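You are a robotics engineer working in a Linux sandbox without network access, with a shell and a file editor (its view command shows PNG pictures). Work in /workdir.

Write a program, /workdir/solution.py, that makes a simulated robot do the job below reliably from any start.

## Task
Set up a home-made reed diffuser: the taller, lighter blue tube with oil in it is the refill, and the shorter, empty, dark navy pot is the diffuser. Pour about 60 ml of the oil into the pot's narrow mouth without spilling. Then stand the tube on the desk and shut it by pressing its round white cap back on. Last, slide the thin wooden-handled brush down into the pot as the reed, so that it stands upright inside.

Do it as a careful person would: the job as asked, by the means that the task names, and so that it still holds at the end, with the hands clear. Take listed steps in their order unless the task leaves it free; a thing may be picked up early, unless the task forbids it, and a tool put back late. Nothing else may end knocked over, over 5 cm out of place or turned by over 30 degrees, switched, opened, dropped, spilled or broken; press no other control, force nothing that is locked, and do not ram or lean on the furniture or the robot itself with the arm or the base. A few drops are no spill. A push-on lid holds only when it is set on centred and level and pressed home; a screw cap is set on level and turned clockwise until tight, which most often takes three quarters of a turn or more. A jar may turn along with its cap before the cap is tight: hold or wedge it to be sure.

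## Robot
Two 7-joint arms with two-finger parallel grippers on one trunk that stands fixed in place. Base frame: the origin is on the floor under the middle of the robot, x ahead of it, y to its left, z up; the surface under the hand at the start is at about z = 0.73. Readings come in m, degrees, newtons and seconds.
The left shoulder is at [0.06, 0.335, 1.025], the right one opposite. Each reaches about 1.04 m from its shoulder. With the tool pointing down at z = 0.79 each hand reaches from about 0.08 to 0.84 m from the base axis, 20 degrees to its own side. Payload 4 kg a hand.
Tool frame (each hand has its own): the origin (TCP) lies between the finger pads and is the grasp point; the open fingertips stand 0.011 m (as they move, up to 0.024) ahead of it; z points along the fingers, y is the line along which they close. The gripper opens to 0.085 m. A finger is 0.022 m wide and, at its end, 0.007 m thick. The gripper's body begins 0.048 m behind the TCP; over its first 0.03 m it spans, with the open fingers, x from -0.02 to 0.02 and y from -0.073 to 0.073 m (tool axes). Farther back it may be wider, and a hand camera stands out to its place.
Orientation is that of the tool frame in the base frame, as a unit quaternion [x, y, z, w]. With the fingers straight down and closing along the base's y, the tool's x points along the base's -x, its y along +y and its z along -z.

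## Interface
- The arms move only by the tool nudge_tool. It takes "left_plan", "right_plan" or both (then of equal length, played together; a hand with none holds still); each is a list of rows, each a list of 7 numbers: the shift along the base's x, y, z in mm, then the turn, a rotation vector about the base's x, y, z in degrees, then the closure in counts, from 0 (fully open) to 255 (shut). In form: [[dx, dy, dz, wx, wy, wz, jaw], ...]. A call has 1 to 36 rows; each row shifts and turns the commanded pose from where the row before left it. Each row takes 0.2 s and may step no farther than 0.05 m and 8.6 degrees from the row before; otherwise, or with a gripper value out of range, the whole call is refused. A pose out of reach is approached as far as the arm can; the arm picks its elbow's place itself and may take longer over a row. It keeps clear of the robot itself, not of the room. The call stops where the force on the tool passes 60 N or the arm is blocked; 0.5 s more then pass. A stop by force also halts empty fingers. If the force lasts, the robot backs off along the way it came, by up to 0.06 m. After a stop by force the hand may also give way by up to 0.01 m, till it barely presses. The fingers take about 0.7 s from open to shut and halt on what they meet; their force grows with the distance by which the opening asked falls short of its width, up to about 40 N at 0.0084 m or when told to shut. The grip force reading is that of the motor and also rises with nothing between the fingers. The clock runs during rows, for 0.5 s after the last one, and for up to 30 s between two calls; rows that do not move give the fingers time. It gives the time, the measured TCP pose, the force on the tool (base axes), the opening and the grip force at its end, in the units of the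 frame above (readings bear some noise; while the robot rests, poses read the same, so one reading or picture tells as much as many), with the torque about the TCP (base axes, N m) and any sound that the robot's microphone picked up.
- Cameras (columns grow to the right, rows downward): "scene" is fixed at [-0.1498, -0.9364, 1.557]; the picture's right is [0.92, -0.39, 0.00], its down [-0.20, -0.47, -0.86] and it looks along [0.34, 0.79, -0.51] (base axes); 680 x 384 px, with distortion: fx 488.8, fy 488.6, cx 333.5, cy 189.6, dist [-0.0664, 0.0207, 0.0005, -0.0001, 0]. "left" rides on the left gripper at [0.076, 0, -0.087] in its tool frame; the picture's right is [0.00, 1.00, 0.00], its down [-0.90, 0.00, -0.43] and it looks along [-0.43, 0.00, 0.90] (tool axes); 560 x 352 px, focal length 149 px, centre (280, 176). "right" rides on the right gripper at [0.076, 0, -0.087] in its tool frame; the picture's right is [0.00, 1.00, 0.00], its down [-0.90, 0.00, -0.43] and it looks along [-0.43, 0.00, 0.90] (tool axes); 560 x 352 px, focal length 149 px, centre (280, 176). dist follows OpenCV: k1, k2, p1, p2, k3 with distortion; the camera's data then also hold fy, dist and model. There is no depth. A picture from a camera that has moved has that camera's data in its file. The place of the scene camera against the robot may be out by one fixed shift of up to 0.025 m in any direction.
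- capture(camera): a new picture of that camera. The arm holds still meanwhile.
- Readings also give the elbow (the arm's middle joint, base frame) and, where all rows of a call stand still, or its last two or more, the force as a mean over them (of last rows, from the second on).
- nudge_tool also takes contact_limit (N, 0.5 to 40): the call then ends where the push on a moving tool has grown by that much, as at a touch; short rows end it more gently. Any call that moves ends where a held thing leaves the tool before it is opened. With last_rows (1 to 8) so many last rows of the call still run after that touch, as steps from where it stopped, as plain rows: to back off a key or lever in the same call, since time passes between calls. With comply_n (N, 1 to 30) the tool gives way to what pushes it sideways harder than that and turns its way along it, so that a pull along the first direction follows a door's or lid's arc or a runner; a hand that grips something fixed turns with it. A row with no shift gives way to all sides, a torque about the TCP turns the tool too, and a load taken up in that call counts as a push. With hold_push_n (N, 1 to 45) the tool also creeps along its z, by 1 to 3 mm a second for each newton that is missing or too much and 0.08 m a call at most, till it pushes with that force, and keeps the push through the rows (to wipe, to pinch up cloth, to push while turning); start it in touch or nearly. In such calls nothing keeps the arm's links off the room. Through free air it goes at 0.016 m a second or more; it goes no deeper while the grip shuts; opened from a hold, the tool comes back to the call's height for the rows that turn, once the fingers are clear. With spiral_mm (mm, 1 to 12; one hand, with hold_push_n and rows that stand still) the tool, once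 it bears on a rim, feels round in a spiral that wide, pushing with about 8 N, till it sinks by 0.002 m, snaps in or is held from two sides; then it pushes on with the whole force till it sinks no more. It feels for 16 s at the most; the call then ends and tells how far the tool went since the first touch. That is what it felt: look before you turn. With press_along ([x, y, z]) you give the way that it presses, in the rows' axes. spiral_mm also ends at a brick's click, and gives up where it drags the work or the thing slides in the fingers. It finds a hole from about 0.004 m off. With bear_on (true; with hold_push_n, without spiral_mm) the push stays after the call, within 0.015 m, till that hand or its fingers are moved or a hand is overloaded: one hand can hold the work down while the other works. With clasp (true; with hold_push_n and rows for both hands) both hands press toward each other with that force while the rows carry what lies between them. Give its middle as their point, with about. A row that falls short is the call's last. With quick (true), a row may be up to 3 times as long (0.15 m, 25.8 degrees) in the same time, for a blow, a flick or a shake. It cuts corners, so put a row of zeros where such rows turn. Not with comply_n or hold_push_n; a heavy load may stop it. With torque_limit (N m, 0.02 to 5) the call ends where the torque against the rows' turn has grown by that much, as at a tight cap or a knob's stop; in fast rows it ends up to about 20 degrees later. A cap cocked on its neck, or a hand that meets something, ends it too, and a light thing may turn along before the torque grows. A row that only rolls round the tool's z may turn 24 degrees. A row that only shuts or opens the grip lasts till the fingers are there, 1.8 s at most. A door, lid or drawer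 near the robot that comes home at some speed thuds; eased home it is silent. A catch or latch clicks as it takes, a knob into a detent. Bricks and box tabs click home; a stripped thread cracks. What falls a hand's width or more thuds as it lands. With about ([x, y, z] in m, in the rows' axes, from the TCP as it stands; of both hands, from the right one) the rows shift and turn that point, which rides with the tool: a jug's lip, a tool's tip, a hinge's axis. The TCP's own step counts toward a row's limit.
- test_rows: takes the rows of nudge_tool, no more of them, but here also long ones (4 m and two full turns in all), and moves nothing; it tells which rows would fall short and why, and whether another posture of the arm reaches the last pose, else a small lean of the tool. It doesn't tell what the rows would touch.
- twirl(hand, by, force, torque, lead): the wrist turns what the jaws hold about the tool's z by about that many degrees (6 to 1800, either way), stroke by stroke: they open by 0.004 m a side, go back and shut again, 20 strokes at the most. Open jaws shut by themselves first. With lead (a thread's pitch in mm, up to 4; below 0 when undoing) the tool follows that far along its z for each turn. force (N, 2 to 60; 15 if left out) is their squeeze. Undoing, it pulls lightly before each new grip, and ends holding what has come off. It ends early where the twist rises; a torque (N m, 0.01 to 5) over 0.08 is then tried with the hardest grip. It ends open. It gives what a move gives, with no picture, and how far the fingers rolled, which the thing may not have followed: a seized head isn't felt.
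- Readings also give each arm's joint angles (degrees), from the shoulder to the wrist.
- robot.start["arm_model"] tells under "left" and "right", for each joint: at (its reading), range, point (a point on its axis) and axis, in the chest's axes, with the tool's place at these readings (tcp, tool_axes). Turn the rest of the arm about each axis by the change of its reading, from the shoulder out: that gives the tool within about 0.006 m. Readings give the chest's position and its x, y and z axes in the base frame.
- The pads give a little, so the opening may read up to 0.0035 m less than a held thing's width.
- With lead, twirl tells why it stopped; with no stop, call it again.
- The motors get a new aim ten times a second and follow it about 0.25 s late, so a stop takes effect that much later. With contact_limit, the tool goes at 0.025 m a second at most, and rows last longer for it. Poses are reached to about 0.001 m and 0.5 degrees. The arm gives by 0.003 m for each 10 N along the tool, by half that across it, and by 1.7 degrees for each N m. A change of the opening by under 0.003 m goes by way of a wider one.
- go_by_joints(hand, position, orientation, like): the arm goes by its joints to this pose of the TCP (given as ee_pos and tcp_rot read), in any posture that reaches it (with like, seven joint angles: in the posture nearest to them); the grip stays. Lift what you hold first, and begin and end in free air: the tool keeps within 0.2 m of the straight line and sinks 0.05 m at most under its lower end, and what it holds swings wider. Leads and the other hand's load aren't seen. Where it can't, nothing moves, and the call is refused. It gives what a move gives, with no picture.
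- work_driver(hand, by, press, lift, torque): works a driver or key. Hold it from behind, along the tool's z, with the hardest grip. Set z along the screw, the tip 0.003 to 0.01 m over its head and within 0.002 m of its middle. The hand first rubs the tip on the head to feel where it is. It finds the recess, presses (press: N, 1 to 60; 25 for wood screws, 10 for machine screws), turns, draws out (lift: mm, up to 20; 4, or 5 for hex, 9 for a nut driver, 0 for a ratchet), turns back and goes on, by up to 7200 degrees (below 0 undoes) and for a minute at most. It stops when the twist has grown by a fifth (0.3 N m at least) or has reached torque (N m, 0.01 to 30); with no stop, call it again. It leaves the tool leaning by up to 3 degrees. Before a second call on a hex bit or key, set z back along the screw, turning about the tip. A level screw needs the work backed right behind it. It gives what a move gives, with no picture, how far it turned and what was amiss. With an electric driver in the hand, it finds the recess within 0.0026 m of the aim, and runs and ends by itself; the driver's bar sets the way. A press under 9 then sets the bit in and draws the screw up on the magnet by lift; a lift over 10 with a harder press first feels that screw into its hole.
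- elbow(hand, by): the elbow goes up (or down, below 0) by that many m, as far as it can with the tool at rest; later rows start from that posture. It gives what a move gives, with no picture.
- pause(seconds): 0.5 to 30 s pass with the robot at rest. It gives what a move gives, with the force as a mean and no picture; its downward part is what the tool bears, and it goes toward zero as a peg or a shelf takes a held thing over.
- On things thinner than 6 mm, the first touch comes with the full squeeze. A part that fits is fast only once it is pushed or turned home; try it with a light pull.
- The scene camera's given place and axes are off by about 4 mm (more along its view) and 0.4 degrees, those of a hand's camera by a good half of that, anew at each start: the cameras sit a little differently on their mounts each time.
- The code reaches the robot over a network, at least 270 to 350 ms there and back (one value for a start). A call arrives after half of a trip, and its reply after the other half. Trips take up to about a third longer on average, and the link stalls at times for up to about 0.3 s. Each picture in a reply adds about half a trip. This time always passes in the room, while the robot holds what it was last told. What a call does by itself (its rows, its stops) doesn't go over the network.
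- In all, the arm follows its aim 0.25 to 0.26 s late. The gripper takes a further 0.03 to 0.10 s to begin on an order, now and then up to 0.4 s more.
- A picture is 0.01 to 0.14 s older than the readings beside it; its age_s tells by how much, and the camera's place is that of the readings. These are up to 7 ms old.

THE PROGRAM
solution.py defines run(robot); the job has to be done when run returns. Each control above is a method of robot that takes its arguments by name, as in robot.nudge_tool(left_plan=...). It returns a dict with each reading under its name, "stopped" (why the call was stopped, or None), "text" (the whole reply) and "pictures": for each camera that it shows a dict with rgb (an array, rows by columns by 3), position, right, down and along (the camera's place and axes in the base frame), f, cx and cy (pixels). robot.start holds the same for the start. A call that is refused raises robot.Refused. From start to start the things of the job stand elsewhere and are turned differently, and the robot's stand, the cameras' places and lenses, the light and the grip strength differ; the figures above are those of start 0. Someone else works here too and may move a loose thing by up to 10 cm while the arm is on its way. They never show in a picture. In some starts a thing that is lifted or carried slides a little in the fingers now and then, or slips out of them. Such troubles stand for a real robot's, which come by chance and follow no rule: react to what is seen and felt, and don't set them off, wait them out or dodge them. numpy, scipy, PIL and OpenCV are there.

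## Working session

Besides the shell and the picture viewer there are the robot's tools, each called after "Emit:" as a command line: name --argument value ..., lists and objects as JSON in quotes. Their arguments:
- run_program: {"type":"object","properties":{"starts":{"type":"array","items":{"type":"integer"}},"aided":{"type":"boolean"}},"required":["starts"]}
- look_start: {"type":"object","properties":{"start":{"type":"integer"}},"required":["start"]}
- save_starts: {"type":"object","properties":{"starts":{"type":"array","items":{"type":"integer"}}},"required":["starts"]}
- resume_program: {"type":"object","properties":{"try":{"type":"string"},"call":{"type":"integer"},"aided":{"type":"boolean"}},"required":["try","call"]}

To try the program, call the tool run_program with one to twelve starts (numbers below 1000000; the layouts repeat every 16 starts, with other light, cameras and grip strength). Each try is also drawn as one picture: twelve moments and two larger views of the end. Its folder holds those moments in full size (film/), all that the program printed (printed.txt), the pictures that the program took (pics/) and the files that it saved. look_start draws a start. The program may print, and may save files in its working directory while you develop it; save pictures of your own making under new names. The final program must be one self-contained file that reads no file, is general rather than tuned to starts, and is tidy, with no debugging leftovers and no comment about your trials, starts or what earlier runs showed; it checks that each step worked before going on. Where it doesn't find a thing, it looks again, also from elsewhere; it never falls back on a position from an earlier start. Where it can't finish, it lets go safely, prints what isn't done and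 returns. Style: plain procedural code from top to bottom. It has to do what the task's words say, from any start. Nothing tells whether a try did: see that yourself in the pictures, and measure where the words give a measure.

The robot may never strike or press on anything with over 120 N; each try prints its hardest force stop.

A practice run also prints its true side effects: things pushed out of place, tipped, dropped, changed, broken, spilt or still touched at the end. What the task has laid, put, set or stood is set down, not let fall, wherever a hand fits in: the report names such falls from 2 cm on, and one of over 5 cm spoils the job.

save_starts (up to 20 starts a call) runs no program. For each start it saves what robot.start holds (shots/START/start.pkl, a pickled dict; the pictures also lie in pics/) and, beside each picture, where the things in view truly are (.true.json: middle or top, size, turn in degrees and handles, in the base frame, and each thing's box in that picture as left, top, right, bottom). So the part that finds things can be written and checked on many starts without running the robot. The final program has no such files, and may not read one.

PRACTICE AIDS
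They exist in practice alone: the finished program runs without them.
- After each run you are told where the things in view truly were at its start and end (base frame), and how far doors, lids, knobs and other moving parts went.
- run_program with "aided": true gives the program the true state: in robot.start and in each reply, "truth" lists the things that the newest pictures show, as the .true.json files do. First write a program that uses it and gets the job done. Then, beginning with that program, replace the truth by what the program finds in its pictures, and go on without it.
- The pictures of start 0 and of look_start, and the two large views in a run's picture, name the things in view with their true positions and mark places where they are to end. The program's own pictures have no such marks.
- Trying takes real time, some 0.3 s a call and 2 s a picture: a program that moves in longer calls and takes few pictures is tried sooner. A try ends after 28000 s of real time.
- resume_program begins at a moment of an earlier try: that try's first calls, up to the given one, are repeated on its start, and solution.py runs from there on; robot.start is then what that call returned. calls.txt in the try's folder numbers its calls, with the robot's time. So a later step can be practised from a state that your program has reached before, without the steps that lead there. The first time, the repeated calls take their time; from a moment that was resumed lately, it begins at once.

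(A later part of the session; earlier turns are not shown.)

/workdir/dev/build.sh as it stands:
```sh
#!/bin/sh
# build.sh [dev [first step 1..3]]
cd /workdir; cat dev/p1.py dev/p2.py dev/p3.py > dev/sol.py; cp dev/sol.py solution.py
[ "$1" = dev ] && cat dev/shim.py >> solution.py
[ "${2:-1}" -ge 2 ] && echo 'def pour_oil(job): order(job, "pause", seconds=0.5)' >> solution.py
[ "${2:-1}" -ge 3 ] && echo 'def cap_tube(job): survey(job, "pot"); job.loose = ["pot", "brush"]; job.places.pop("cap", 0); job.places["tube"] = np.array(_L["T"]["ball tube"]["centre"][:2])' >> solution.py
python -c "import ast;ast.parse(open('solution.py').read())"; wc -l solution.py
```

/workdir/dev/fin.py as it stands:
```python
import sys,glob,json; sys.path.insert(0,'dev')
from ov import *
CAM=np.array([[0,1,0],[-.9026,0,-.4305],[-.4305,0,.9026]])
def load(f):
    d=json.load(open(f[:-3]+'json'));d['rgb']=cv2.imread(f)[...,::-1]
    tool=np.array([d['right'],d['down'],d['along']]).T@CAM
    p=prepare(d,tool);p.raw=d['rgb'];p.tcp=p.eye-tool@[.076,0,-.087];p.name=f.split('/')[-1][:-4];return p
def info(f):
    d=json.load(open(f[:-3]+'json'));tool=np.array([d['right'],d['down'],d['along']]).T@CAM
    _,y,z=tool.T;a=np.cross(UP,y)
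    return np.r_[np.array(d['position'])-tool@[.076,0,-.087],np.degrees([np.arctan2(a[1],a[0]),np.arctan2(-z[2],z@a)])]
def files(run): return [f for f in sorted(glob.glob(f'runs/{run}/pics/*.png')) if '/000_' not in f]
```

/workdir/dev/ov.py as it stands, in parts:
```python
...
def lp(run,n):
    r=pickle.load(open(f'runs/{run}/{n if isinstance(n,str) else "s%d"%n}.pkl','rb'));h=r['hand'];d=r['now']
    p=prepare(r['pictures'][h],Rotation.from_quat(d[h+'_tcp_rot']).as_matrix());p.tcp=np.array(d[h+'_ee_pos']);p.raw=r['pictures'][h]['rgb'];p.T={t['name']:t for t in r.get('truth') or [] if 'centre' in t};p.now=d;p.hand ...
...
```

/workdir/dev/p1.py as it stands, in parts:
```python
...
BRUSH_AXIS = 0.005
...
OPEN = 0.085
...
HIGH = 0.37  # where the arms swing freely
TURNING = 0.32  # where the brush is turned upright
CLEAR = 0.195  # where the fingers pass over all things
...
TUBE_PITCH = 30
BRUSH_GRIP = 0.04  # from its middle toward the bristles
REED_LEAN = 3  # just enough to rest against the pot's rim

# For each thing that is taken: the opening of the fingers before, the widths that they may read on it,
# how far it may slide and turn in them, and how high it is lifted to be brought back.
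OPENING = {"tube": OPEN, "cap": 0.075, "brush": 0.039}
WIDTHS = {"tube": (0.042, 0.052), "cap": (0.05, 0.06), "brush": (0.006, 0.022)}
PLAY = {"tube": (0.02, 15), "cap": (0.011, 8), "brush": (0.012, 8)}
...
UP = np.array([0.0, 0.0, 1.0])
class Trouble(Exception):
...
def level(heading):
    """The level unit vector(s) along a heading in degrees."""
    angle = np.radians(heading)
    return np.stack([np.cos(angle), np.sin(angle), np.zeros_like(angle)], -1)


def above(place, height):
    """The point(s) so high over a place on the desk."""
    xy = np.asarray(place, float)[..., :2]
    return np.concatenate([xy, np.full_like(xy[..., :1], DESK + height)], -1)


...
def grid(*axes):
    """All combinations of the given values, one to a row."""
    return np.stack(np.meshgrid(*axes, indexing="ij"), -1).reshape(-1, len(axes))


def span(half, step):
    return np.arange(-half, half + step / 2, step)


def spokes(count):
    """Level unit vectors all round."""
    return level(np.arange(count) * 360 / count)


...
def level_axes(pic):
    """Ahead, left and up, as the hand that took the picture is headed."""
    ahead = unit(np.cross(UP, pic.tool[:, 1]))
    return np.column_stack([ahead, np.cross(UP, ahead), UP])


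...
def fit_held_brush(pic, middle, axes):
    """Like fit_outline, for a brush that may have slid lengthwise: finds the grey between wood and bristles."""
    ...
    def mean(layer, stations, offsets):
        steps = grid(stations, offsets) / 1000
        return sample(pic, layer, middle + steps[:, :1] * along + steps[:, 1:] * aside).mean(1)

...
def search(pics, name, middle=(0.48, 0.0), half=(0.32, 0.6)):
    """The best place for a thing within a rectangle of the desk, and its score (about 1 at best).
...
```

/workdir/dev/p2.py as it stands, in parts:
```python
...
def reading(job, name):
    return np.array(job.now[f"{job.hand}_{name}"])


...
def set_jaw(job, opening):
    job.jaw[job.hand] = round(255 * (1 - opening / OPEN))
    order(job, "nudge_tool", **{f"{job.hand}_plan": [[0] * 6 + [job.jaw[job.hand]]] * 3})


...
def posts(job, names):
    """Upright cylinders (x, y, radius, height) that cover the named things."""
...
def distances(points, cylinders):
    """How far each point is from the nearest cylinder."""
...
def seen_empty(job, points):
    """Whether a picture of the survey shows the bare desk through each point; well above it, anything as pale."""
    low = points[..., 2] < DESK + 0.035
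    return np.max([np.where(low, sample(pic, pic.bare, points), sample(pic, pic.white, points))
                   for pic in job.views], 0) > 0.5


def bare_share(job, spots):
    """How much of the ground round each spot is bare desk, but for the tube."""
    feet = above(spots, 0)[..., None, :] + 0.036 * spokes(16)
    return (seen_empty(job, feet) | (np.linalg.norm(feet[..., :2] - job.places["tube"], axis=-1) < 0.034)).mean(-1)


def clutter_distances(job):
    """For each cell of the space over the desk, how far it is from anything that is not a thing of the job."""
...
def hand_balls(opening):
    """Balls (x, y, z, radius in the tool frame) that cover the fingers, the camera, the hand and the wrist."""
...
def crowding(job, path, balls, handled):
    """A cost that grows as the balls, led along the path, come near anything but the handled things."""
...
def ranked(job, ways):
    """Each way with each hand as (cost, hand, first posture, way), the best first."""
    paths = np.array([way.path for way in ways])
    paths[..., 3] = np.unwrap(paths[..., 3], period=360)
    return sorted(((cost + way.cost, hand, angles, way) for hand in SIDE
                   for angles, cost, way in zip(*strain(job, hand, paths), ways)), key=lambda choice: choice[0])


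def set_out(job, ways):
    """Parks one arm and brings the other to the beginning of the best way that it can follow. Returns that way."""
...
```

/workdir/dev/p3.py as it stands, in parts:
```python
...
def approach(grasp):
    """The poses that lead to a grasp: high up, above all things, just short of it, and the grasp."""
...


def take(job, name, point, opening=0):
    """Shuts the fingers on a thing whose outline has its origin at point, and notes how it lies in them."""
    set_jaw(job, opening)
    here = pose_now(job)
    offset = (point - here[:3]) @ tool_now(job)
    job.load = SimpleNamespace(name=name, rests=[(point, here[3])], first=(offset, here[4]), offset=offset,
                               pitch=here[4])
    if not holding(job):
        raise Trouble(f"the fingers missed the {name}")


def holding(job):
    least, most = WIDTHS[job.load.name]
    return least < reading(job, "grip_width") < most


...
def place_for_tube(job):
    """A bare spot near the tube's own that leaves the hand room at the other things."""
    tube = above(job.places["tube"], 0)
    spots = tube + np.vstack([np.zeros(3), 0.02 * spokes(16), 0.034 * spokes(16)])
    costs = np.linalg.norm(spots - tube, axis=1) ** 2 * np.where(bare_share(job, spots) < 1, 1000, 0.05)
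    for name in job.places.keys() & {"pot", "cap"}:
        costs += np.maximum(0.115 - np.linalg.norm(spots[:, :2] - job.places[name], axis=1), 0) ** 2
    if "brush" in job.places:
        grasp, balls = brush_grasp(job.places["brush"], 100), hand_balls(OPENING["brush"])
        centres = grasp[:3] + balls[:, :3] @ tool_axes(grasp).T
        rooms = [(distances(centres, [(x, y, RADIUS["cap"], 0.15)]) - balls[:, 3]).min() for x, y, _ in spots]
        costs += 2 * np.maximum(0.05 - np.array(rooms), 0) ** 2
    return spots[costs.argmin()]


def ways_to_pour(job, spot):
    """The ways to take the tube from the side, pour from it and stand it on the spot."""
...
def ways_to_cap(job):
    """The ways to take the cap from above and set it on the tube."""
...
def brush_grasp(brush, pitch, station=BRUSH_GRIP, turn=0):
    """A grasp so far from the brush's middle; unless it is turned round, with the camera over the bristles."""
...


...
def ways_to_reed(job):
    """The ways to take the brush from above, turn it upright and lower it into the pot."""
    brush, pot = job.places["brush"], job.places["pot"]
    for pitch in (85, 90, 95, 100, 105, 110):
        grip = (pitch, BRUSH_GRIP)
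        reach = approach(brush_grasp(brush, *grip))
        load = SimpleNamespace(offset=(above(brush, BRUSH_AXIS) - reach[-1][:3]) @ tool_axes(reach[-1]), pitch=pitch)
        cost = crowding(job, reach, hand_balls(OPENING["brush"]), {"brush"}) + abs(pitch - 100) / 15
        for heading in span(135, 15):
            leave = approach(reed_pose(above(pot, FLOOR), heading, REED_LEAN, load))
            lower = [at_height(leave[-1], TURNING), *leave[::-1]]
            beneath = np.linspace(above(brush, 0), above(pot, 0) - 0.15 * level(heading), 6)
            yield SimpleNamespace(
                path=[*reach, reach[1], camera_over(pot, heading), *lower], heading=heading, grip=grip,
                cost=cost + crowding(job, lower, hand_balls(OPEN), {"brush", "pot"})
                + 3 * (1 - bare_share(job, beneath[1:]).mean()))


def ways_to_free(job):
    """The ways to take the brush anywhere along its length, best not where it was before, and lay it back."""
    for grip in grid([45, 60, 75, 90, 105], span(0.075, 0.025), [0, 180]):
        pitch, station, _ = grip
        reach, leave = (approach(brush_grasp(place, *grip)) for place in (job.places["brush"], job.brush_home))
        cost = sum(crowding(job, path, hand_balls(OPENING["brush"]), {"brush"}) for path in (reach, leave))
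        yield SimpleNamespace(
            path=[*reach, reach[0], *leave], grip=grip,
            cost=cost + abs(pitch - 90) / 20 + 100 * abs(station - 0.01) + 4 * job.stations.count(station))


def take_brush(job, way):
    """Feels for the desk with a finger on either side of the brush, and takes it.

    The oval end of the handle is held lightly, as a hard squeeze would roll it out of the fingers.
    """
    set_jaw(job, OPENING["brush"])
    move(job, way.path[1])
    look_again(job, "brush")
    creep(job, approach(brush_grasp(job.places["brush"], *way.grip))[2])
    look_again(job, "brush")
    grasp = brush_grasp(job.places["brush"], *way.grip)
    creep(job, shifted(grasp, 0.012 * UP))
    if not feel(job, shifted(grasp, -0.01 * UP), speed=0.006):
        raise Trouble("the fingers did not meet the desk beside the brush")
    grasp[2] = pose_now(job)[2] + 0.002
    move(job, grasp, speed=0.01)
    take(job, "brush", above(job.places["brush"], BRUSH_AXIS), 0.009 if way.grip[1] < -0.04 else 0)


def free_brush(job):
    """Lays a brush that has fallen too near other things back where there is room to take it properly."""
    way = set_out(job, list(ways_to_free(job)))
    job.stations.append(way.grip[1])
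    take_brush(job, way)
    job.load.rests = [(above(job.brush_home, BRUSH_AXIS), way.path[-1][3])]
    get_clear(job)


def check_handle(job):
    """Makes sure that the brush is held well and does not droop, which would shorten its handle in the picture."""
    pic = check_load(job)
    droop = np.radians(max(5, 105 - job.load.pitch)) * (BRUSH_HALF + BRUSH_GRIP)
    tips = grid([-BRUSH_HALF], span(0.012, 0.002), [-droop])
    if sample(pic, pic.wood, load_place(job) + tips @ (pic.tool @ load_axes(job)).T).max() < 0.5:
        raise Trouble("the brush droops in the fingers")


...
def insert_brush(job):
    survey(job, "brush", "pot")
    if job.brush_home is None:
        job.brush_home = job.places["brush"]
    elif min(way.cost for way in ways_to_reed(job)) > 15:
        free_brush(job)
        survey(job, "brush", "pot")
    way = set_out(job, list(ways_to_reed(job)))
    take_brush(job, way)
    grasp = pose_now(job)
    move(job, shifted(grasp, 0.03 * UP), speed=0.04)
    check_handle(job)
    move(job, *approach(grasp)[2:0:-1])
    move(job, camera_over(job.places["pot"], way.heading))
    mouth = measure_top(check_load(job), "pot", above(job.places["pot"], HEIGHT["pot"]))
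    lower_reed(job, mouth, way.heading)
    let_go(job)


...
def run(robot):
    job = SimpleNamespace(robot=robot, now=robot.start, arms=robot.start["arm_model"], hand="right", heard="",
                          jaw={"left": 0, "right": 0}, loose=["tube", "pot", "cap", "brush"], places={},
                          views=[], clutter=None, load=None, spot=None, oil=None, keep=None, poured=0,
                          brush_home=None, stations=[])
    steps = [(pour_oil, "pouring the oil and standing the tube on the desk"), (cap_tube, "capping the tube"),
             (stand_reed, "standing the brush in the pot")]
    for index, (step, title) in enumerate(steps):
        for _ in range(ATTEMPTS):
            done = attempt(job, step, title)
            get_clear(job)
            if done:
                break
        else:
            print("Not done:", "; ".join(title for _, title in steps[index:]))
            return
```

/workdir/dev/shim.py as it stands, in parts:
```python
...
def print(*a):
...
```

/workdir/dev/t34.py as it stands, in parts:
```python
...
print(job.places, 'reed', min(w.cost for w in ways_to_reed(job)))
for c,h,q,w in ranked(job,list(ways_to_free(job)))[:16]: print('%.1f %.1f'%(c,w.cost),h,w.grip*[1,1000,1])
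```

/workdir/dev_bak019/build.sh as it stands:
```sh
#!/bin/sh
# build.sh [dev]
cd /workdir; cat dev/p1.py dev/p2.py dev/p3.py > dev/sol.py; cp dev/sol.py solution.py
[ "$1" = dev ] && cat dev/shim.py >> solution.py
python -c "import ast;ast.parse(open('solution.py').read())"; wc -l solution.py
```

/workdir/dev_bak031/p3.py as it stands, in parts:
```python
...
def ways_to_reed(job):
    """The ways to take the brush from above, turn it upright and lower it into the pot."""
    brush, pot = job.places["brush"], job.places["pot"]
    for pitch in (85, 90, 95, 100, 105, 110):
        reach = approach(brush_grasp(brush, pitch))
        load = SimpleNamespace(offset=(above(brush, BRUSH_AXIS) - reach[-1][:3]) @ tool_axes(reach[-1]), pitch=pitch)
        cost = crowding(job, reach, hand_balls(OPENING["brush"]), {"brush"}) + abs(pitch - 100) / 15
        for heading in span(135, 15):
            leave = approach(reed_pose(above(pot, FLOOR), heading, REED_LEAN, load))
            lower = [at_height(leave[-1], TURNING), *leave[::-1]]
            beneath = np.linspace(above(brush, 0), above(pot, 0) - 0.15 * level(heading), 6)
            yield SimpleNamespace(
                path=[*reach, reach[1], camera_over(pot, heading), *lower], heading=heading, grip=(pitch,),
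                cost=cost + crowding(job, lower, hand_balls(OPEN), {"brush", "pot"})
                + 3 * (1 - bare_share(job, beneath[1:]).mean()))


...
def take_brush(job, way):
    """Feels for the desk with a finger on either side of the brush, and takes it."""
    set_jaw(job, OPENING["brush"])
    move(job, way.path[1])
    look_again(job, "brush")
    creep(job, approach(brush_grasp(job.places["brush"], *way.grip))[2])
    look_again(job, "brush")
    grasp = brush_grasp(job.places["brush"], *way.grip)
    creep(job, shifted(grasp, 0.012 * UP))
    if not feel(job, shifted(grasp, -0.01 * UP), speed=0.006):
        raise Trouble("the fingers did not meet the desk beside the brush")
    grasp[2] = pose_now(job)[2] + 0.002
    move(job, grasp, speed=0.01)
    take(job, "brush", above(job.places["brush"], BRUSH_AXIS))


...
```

Emit:
run_program --starts '[77]' --aided true

```text
start 77: the program ran to its end; ended at 361 s after 163 calls; force stops 0; side effects: none; picture: runs/040_start77/film.png
truly, at the start (base frame, m): ball tube middle [0.394, 0.042, 0.797], turned -61.0 degrees; brush pot middle [0.41, 0.336, 0.785], turned -92.0 degrees; dusting brush middle [0.4, -0.172, 0.734], turned -180.0 degrees; brush pot top [0.41, 0.336, 0.736], turned -92.0 degrees; ball tube cap middle [0.35, -0.1, 0.741], turned 180.0 degrees; table tennis ball middle [0.585, -0.13, 0.754], turned 179.0 degrees; table tennis ball middle [0.57, -0.065, 0.754], turned -15.0 degrees; table tennis ball middle [0.598, -0.02, 0.754], turned -112.0 degrees; table tennis ball middle [0.64, -0.075, 0.754], turned 82.0 degrees; ball tray middle [0.61, -0.08, 0.746], turned 180.0 degrees; cracked ball middle [0.646, -0.147, 0.751], turned -83.0 degrees; usb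 stick middle [0.586, -0.275, 0.734], turned -110.0 degrees; table tennis ball middle [0.65, -0.015, 0.754], turned 151.0 degrees; sponge middle [0.545, 0.18, 0.746]; mug middle [0.57, 0.35, 0.777], turned -140.0 degrees
truly, at the end (base frame, m): ball tube middle [0.394, 0.042, 0.797], turned -61.0 degrees; brush pot middle [0.41, 0.336, 0.785], turned -92.0 degrees; dusting brush middle [0.487, -0.2, 0.734], turned 174.0 degrees; brush pot top [0.41, 0.336, 0.736], turned -92.0 degrees; table tennis ball middle [0.57, -0.065, 0.754], turned -15.0 degrees; table tennis ball middle [0.585, -0.13, 0.754], turned 179.0 degrees; table tennis ball middle [0.598, -0.02, 0.754], turned -112.0 degrees; ball tray middle [0.61, -0.08, 0.746], turned 180.0 degrees; table tennis ball middle [0.64, -0.075, 0.754], turned 82.0 degrees; cracked ball middle [0.646, -0.147, 0.751], turned -83.0 degrees; ball tube cap middle [0.35, -0.1, 0.741], turned 180.0 degrees; table tennis ball middle [0.65, -0.015, 0.754], turned 151.0 degrees; usb stick middle [0.586, -0.275, 0.734], turned -110.0 degrees; sponge middle [0.545, 0.18, 0.746]; plastic tub middle [0.817, 0.062, 0.956], turned 180.0 degrees; wooden riser middle [0.817, 0.062, 0.809], turned 180.0 degrees
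(90, 0.039, 0) the fingers missed the brush
0.064 z 754.7 w 18.0>18.0 up 749 | z 755.7 w 17.9>17.9 up 749 | z 757.8 w 18.1>18.1 up 747 | z 758.8 w 18.0>18.0 up 746 | z 760.5 w 0.0>0.0 up 734
0.052 z 754.7 w 18.1>18.1 up 750 | z 758.0 w 17.8>17.8 up 746 | z 758.5 w 18.1>18.1 up 747 | z 758.5 w 17.7>17.7 up 747 | z 760.9 w 0.0>0.0 up 734
0.085 z 754.6 w 17.9>17.9 up 749 | z 755.9 w 17.7>17.7 up 750 | z 758.0 w 18.1>18.1 up 748 | z 758.9 w 18.1>18.1 up 746 | z 760.4 w 0.0>0.0 up 734
```

```bash
cd /workdir && mkdir -p dev_bak038 && cp dev/p?.py dev_bak038/ && cat > dev/t36.py <<'E'
import sys; sys.path.insert(0,'dev')
from fin import *
from multiprocessing import Pool
def one(run):
    F=files(run);V=[load(f) for f in F[:4]];k=int(run.split('start')[1])%16
    S=pickle.load(open(f'shots/{k}/start.pkl','rb'))
    job=SimpleNamespace(views=V,places={n:search(V,n)[0] for n in ('tube','pot','cap','brush')},now=S,arms=S['arm_model'],stations=[])
    job.clutter=clutter_distances(job);spot=place_for_tube(job);t=job.places['tube']
    out='%2d spot %s d %3.0f pot %3.0f'%(k,np.round(spot[:2]*1000),np.linalg.norm(spot[:2]-t)*1000,np.linalg.norm(spot[:2]-job.places['pot'])*1000)
    c,h,q,w=ranked(job,list(ways_to_pour(job,spot)))[0];out+=' | pour %.1f/%.1f %s %d %d'%(c,w.cost,h[0],w.heading,w.toward)
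    job.places['tube']=spot[:2]
    c,h,q,w=ranked(job,list(ways_to_cap(job)))[0];out+=' | cap %.1f/%.1f %s %d %d'%(c,w.cost,h[0],w.heading,w.pitch)
    del job.places['cap']
    c,h,q,w=ranked(job,list(ways_to_reed(job)))[0];out+=' | reed %.1f/%.1f %s %d p%d'%(c,w.cost,h[0],w.heading,w.grip[0])
    return out
runs=[f'038_start{n}' for n in range(80,89)]+[f'031_start{n}' for n in range(73,77)]+[f'038_start{n}' for n in range(77,80)]
with Pool(4) as p: print('\n'.join(p.map(one,runs)))
E
export OMP_NUM_THREADS=1; python dev/t36.py
cat > dev/e31.py <<'E'
def rep(f,a,b):
    s=open(f).read(); assert s.count(a)==1,(f,a,s.count(a)); open(f,'w').write(s.replace(a,b))
p1,p2,p3='dev/p1.py','dev/p2.py','dev/p3.py'
rep(p1,'TURNING = 0.32 ','TURNING = 0.335 ')
rep(p1,'BRUSH_GRIP = 0.04  # from its middle toward the bristles','BRUSH_GRIP = 0.056  # from its middle to the ferrule, whose flat sides give the best hold')
rep(p1,'''# For each thing that is taken: the opening of the fingers before, the widths that they may read on it,
# how far it may slide and turn in them, and how high it is lifted to be brought back.
OPENING = {"tube": OPEN, "cap": 0.075, "brush": 0.039}
''','''# For each thing that is taken: the opening of the fingers before, the openings asked in turn until they meet it
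# (a hard squeeze would shoot the brush out of them), the widths that they may read on it, how far it may slide
# and turn in them, and how high it is lifted to be brought back.
OPENING = {"tube": OPEN, "cap": 0.075, "brush": 0.039}
SQUEEZES = {"tube": [0], "cap": [0], "brush": [0.013, 0.009, 0.004]}
''')
rep(p2,'''def bare_share(job, spots):
    """How much of the ground round each spot is bare desk, but for the tube."""
    feet = above(spots, 0)[..., None, :] + 0.036 * spokes(16)
    return (seen_empty(job, feet) | (np.linalg.norm(feet[..., :2] - job.places["tube"], axis=-1) < 0.034)).mean(-1)
''','''def bare_share(job, spots, name="tube", radius=0.036):
    """How much of the ground round each spot is bare desk, but for the named thing."""
    feet = above(spots, 0)[..., None, :] + radius * spokes(16)
    return (seen_empty(job, feet) | (distances(feet, posts(job, {name})) < 0.007)).mean(-1)
''')
rep(p3,'''def take(job, name, point, opening=0):
    """Shuts the fingers on a thing whose outline has its origin at point, and notes how it lies in them."""
    set_jaw(job, opening)
''','''def squeezing(job):
    """Whether something keeps the fingers from closing as far as asked."""
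    return reading(job, "grip_width") > OPEN * (1 - job.jaw[job.hand] / 255) + 0.0015


def take(job, name, point):
    """Shuts the fingers on a thing whose outline has its origin at point, and notes how it lies in them."""
    for opening in SQUEEZES[name]:
        set_jaw(job, opening)
        if squeezing(job):
            break
''')
rep(p3,'''    return least < reading(job, "grip_width") < most''','''    return squeezing(job) and least < reading(job, "grip_width") < most''')
rep(p3,'''    """Feels for the desk with a finger on either side of the brush, and takes it.

    The oval end of the handle is held lightly, as a hard squeeze would roll it out of the fingers.
    """
''','''    """Feels for the desk with a finger on either side of the brush, and takes it."""
''')
rep(p3,', 0.009 if way.grip[1] < -0.04 else 0)',')')
rep(p3,'''    spots = tube + np.vstack([np.zeros(3), 0.02 * spokes(16), 0.034 * spokes(16)])
    costs = np.linalg.norm(spots - tube, axis=1) ** 2 * np.where(bare_share(job, spots) < 1, 1000, 0.05)
    for name in job.places.keys() & {"pot", "cap"}:
        costs += np.maximum(0.115''','''    spots = tube + grid(span(0.1, 0.01), span(0.1, 0.01), [0])
    costs = np.linalg.norm(spots - tube, axis=1) ** 2 * np.where(bare_share(job, spots) < 1, 1000, 0.1)
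    costs += 0.003 * (1 - bare_share(job, spots, radius=0.07))
    for name in job.places.keys() & {"pot", "cap"}:
        costs += np.maximum(0.125''')
rep(p3,'''        grip = (pitch, BRUSH_GRIP)
        reach = approach(brush_grasp(brush, *grip))
''','''        reach = approach(brush_grasp(brush, pitch))
''')
rep(p3,'heading=heading, grip=grip,','heading=heading, grip=(pitch,),')
rep(p3,'+ abs(pitch - 100) / 15','+ ((pitch - 98) / 8) ** 2')
rep(p3,'''def ways_to_free(job):
    """The ways to take the brush anywhere along its length, best not where it was before, and lay it back."""''','''def place_for_brush(job):
    """A bare place near the brush's own where the hand has room to take it."""
    changes, balls = grid(span(0.18, 0.03), span(0.18, 0.03), span(90, 45)), hand_balls(OPENING["brush"])
    places = job.places["brush"] + changes
    spots = above(places, 0) + span(0.09, 0.03)[:, None, None] * level(places[:, 2])
    costs = np.linalg.norm(changes * [5, 5, 0.005], axis=1) - 100 * bare_share(job, spots, "brush", 0.045).mean(0)
    costs += [crowding(job, approach(brush_grasp(place, 100)), balls, {"brush"}) for place in places]
    return places[costs.argmin()]


def ways_to_free(job, aim):
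    """The ways to take the brush anywhere along its length, best not where it was tried before, and lay it down."""''')
rep(p3,'(job.places["brush"], job.brush_home))','(job.places["brush"], aim))')
rep(p3,'100 * abs(station - 0.01)','70 * abs(station - BRUSH_GRIP)')
rep(p3,'''    """Lays a brush that has fallen too near other things back where there is room to take it properly."""
    way = set_out(job, list(ways_to_free(job)))''','''    """Moves a brush that lies too near other things to where there is room to take it properly."""
    aim = place_for_brush(job)
    way = set_out(job, list(ways_to_free(job, aim)))''')
rep(p3,'job.load.rests = [(above(job.brush_home, BRUSH_AXIS), way.path[-1][3])]','job.load.rests.insert(0, (above(aim, BRUSH_AXIS), way.path[-1][3]))')
rep(p3,'''    if job.brush_home is None:
        job.brush_home = job.places["brush"]
    elif min(way.cost''','''    if min(way.cost''')
rep(p3,'brush_home=None, stations=[])','stations=[])')
rep(p3,'max(5, 105 - job.load.pitch)','max(5, 107 - job.load.pitch)')
E
python dev/e31.py && dev/build.sh dev && python dev/t36.py
```

```text
 0 spot [475. -53.] d  34 pot 449 | pour 3.5/0.5 l 30 97 | cap 0.6/0.2 l 0 90 | reed 2.9/1.2 r 75 p95
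 1 spot [ 493. -143.] d  20 pot 427 | pour 3.1/0.6 l 0 90 | cap 1.0/0.3 l 0 90 | reed 1.9/0.5 l 75 p100
 2 spot [437. -17.] d  34 pot 214 | pour 1.1/0.1 l 30 52 | cap 0.7/0.2 r 0 90 | reed 3.4/1.6 r 0 p95
 3 spot [488. -25.] d  34 pot 237 | pour 1.9/0.5 l 15 60 | cap 0.7/0.3 l 0 90 | reed 1.6/0.4 l 60 p100
 4 spot [ 488. -152.] d  34 pot 479 | pour 3.0/0.4 l 0 90 | cap 1.1/0.5 l -15 90 | reed 2.6/1.1 r 120 p95
 5 spot [413. -12.] d  34 pot 105 | pour 1.1/0.1 l 30 30 | cap 0.6/0.2 l -180 90 | reed 7.9/6.0 r 90 p95
 6 spot [391.  16.] d  34 pot 111 | pour 2.1/0.6 r 120 165 | cap 1.0/0.6 l -180 90 | reed 7.4/2.2 r -30 p105
 7 spot [449. -36.] d  34 pot 132 | pour 1.0/0.1 l 30 52 | cap 0.7/0.3 r 0 90 | reed 4.2/2.3 r -15 p90
 8 spot [490. -58.] d  34 pot 106 | pour 2.6/1.6 r 105 127 | cap 0.6/0.3 l 0 90 | reed 2.5/0.6 l 30 p100
 9 spot [427. -36.] d  34 pot 135 | pour 1.2/0.1 r -45 -22 | cap 0.8/0.3 r 0 90 | reed 2.4/1.3 r 90 p100
10 spot [397. -36.] d  34 pot 202 | pour 1.2/0.2 r 120 120 | cap 0.7/0.3 l -180 90 | reed 6.6/3.1 l 60 p90
11 spot [527. -49.] d  20 pot 133 | pour 3.1/2.1 r 105 127 | cap 0.8/0.3 r 0 90 | reed 1.7/0.5 r 105 p100
12 spot [ 498. -146.] d   0 pot 135 | pour 5.1/4.2 l -105 -127 | cap 6.3/5.8 l 15 60 | reed 9.1/6.6 r 105 p85
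13 spot [408.  71.] d  34 pot 257 | pour 1.4/0.1 l 60 82 | cap 0.6/0.2 l -180 90 | reed 1.9/0.4 r 60 p100
14 spot [491. -83.] d  34 pot 199 | pour 3.1/0.9 l 0 67 | cap 0.5/0.1 l 0 90 | reed 4.3/1.7 r -15 p100
15 spot [487. -45.] d  34 pot 385 | pour 2.2/0.9 l 15 82 | cap 0.6/0.2 l 0 90 | reed 1.3/0.2 l 75 p100
1311 solution.py
 0 spot [484.   4.] d  81 pot 400 | pour 3.4/0.3 l 30 97 | cap 0.6/0.2 l 0 90 | reed 1.9/0.4 r 75 p100
 1 spot [499. -67.] d  92 pot 362 | pour 3.1/0.8 l 15 82 | cap 1.0/0.3 l 0 90 | reed 1.7/0.5 r 135 p100
 2 spot [427.  29.] d  81 pot 173 | pour 1.2/0.1 l 45 67 | cap 0.7/0.2 r 0 90 | reed 2.0/0.5 r 120 p100
 3 spot [478.   1.] d  61 pot 210 | pour 1.8/0.7 l 30 52 | cap 0.8/0.3 l 0 90 | reed 2.1/0.5 l 60 p100
 4 spot [474. -52.] d 102 pot 380 | pour 1.9/0.7 r 105 127 | cap 0.9/0.2 l -180 90 | reed 1.9/0.3 r 90 p100
 5 spot [393.  34.] d  82 pot 123 | pour 1.4/0.4 l 45 45 | cap 0.6/0.2 l -180 90 | reed 2.6/1.2 r 90 p100
 6 spot [398.  35.] d  54 pot 118 | pour 2.1/0.6 r 120 165 | cap 1.0/0.6 l -180 90 | reed 3.8/2.7 r 120 p105
 7 spot [389.  10.] d 100 pot 124 | pour 1.3/0.2 r 120 97 | cap 0.7/0.3 r 0 90 | reed 1.9/0.6 r 120 p100
 8 spot [529.   9.] d 106 pot 119 | pour 4.5/3.5 r 120 120 | cap 0.7/0.3 l 0 90 | reed 2.5/0.8 l 30 p100
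 9 spot [432. -10.] d  54 pot 134 | pour 1.1/0.2 l 30 30 | cap 0.8/0.3 r 0 90 | reed 1.9/0.8 r 90 p100
10 spot [397.  30.] d 100 pot 139 | pour 1.2/0.2 r 120 120 | cap 0.7/0.3 l -180 90 | reed 3.7/1.1 r 0 p100
11 spot [519. -47.] d  14 pot 125 | pour 2.8/1.8 r 105 127 | cap 0.8/0.3 r 0 90 | reed 2.1/0.8 r 105 p95
12 spot [498. -76.] d  70 pot 138 | pour 5.1/3.6 l -75 -120 | cap 6.3/5.8 l 15 60 | reed 19.9/18.1 r 120 p85
13 spot [415.  80.] d  45 pot 248 | pour 1.4/0.1 l 60 82 | cap 0.6/0.2 l -180 90 | reed 2.0/0.5 r 60 p100
14 spot [501. -17.] d 100 pot 168 | pour 5.1/2.6 l 30 75 | cap 0.5/0.1 l 0 90 | reed 3.4/1.4 r 105 p100
15 spot [477.   1.] d  81 pot 338 | pour 2.3/1.1 l 30 75 | cap 0.6/0.2 l 0 90 | reed 1.6/0.4 l 75 p95
```

```bash
cd /workdir && export OMP_NUM_THREADS=1 && cat > dev/e32.py <<'E'
def rep(f,a,b):
    s=open(f).read(); assert s.count(a)==1,(f,a,s.count(a)); open(f,'w').write(s.replace(a,b))
p1,p2,p3='dev/p1.py','dev/p2.py','dev/p3.py'
rep(p3,'2 * np.maximum(0.05 - np.array(rooms), 0) ** 2','3 * np.maximum(0.035 - np.array(rooms), 0) ** 2')
rep(p3,'(85, 90, 95, 100, 105, 110)','(90, 95, 100, 105, 110)')
rep(p3,'''def place_for_brush(job):
    """A bare place near the brush's own where the hand has room to take it."""
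    changes, balls = grid(span(0.18, 0.03), span(0.18, 0.03), span(90, 45)), hand_balls(OPENING["brush"])
''','''def tightness(job, brush):
    """A cost that grows as the hand lacks room to take the brush at its ferrule."""
    return crowding(job, approach(brush_grasp(brush, 95)), hand_balls(OPENING["brush"]), {"brush"})


def place_for_brush(job):
    """A bare place near the brush's own where the hand has room to take it."""
    changes = grid(span(0.18, 0.03), span(0.18, 0.03), span(90, 45))
''')
rep(p3,'''    costs += [crowding(job, approach(brush_grasp(place, 100)), balls, {"brush"}) for place in places]
    return places[costs.argmin()]''','''    return places[np.argmin(costs + [3 * tightness(job, place) for place in places])]''')
rep(p3,'if min(way.cost for way in ways_to_reed(job)) > 15:','if tightness(job, job.places["brush"]) > 12:')
E
python dev/e32.py && dev/build.sh dev && python - <<'E'
s=open('dev/t36.py').read()
s=s.replace("    c,h,q,w=ranked(job,list(ways_to_reed(job)))","""    out+=' | tight %.1f'%tightness(job,job.places['brush'])
    if tightness(job,job.places['brush'])>12:
        aim=place_for_brush(job);c,h,q,w=ranked(job,list(ways_to_free(job,aim)))[0];out+=' free %s %.1f %s'%(aim*[1000,1000,1],c,w.grip*[1,1000,1]);job.places['brush']=aim
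    c,h,q,w=ranked(job,list(ways_to_reed(job)))""")
open('dev/t36.py','w').write(s)
s=open('dev/t34.py').read()
s=s.replace("for c,h,q,w in ranked(job,list(ways_to_free(job)))[:16]","import time;t=time.time();aim=place_for_brush(job);print(aim*[1000,1000,1],time.time()-t)\nfor c,h,q,w in ranked(job,list(ways_to_free(job,aim)))[:5]")
open('dev/t34.py','w').write(s)
E
python dev/t36.py; python dev/t34.py; python - <<'E'
import sys,glob; sys.path.insert(0,'dev')
from ov import *
run='040_start77';T=[]
for f in sorted(glob.glob(f'runs/{run}/s*.pkl'),key=lambda f:int(f.split('/s')[-1][:-4])):
    n=int(f.split('/s')[-1][:-4]);p=lp(run,n);b=p.T.get('dusting brush')
    if b and .015<p.now['right_grip_width']<.02:
        ax=level_axes(p);c=np.array(b['centre'])+.001*UP;st=(p.tcp-c)@ax[:,0];c=c+ax[:,1]*((p.tcp-c)@ax[:,1])
        v,s=fit_held_brush(p,c,ax);print(n,'station %.0f shift %.1f sup %.2f'%(st*1000,v[0]*1000,s),end=' | ')
E
```

```text
1315 solution.py
 0 spot [474.  -6.] d  67 pot 405 | pour 3.3/0.2 l 30 97 | cap 0.6/0.2 l 0 90 | tight 0.0 | reed 2.0/0.6 r 75 p100
 1 spot [499. -97.] d  63 pot 388 | pour 3.3/0.7 l 0 90 | cap 1.0/0.3 l 0 90 | tight 0.0 | reed 1.5/0.3 r 135 p100
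 2 spot [407.   9.] d  67 pot 199 | pour 1.2/0.1 l 45 67 | cap 0.7/0.2 r 0 90 | tight 0.0 | reed 2.0/0.9 r 105 p100
 3 spot [468.  -9.] d  54 pot 215 | pour 1.7/0.6 l 30 52 | cap 0.8/0.3 l 0 90 | tight 0.1 | reed 2.3/0.6 l 60 p100
 4 spot [474. -72.] d  82 pot 399 | pour 1.9/0.7 r 105 127 | cap 0.9/0.2 l -180 90 | tight 0.1 | reed 2.0/0.5 l 90 p95
 5 spot [393.  24.] d  73 pot 122 | pour 1.4/0.4 l 45 45 | cap 0.6/0.2 l -180 90 | tight 0.0 | reed 2.8/1.3 r 90 p100
 6 spot [408.  15.] d  42 pot 128 | pour 2.2/0.7 r 120 165 | cap 1.0/0.6 l -180 90 | tight 0.0 | reed 6.9/5.6 r 120 p100
 7 spot [399.  -0.] d  86 pot 124 | pour 1.2/0.1 l 30 52 | cap 0.7/0.3 r 0 90 | tight 0.1 | reed 2.4/1.2 r 120 p100
 8 spot [499. -41.] d  50 pot 103 | pour 3.3/2.3 r 105 127 | cap 0.6/0.3 l 0 90 | tight 0.0 | reed 2.5/0.8 l 30 p100
 9 spot [432. -10.] d  54 pot 134 | pour 1.1/0.2 l 30 30 | cap 0.8/0.3 r 0 90 | tight 0.0 | reed 1.9/0.8 r 90 p100
10 spot [327. -20.] d  86 pot 180 | pour 1.3/0.4 r 135 135 | cap 0.7/0.3 l -180 90 | tight 0.1 | reed 2.1/0.9 r 135 p100
11 spot [519. -57.] d  10 pot 124 | pour 2.8/1.5 l -90 -112 | cap 0.8/0.3 r 0 90 | tight 0.3 | reed 2.2/0.9 r 105 p95
12 spot [498. -96.] d  50 pot 133 | pour 4.6/3.4 l -90 -135 | cap 6.3/5.8 l 15 60 | tight 264.1 free [ 373.5 -301.    45. ] 2.2 [ 90.  50. 180.] | reed 1.5/0.3 r 105 p100
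13 spot [365.  60.] d  36 pot 272 | pour 1.4/0.1 l 60 82 | cap 0.6/0.2 l -180 90 | tight 0.0 | reed 2.0/0.4 r 105 p95
14 spot [501. -37.] d  81 pot 178 | pour 4.7/2.1 l 30 75 | cap 0.5/0.1 l 0 90 | tight 0.7 | reed 3.6/1.6 r 105 p100
15 spot [467.  -9.] d  73 pot 347 | pour 2.2/1.0 l 30 75 | cap 0.6/0.2 l 0 90 | tight 0.0 | reed 1.9/0.5 l 75 p100
{'pot': array([0.5, 0.1]), 'brush': array([ 0.4, -0.1,  4.1]), 'tube': array([ 0.4, -0. ])} reed 54.221799543656225
[ 415.5 -141.5  -40.9] 0.41953063011169434
10.2 9.3 left [ 60. -50.   0.]
10.8 10.2 left [105. -75. 180.]
11.0 10.3 left [105. -50. 180.]
11.0 10.4 left [ 75. -75.   0.]
11.2 9.3 left [ 45. -25.   0.]
10 station 66 shift 1.0 sup 1.42 | 11 station 66 shift 2.0 sup 1.56 | 12 station 67 shift 2.5 sup 1.52 | 13 station 67 shift 2.0 sup 1.55 | 18 station 55 shift 1.5 sup 1.36 | 19 station 56 shift 1.0 sup 1.38 | 20 station 56 shift 2.0 sup 1.42 | 21 station 54 shift 1.5 sup 1.43 | 26 station 89 shift 2.5 sup 1.11 | 27 station 90 shift 3.0 sup 1.21 | 28 station 91 shift 4.5 sup 1.20 | 29 station 92 shift 3.5 sup 1.35 | 
```

```bash
cd /workdir && export OMP_NUM_THREADS=1 && sed -i 's/np.maximum(0.125 - /np.maximum(0.14 - /' dev/p3.py && dev/build.sh dev && python dev/t36.py | sed -n '6,13p'
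```

```text
1315 solution.py
 5 spot [373.  14.] d  72 pot 142 | pour 1.4/0.4 l 45 45 | cap 0.6/0.2 l -180 90 | tight 0.1 | reed 3.1/1.6 r 90 p100
 6 spot [418.  15.] d  50 pot 138 | pour 2.4/0.9 r 120 165 | cap 1.0/0.6 l -180 90 | tight 0.0 | reed 3.6/2.3 r 120 p100
 7 spot [379. -10.] d  92 pot 145 | pour 1.2/0.1 l 30 52 | cap 0.7/0.3 r 0 90 | tight 0.0 | reed 1.7/0.7 r 105 p100
 8 spot [529.   9.] d 106 pot 119 | pour 4.5/3.5 r 120 120 | cap 0.7/0.3 l 0 90 | tight 0.0 | reed 2.5/0.8 l 30 p100
 9 spot [432. -10.] d  54 pot 134 | pour 1.1/0.2 l 30 30 | cap 0.8/0.3 r 0 90 | tight 0.0 | reed 1.9/0.8 r 90 p100
10 spot [397.  20.] d  90 pot 149 | pour 1.2/0.2 r 120 120 | cap 0.7/0.3 l -180 90 | tight 0.0 | reed 3.9/1.3 r 0 p100
11 spot [529. -57.] d  20 pot 134 | pour 3.3/2.0 l -90 -112 | cap 0.8/0.3 r 0 90 | tight 0.3 | reed 2.1/0.8 r 105 p95
12 spot [498. -76.] d  70 pot 138 | pour 5.1/3.6 l -75 -120 | cap 6.3/5.8 l 15 60 | tight 264.1 free [ 373.5 -301.    45. ] 2.2 [ 90.  50. 180.] | reed 1.4/0.3 r 105 p100
```

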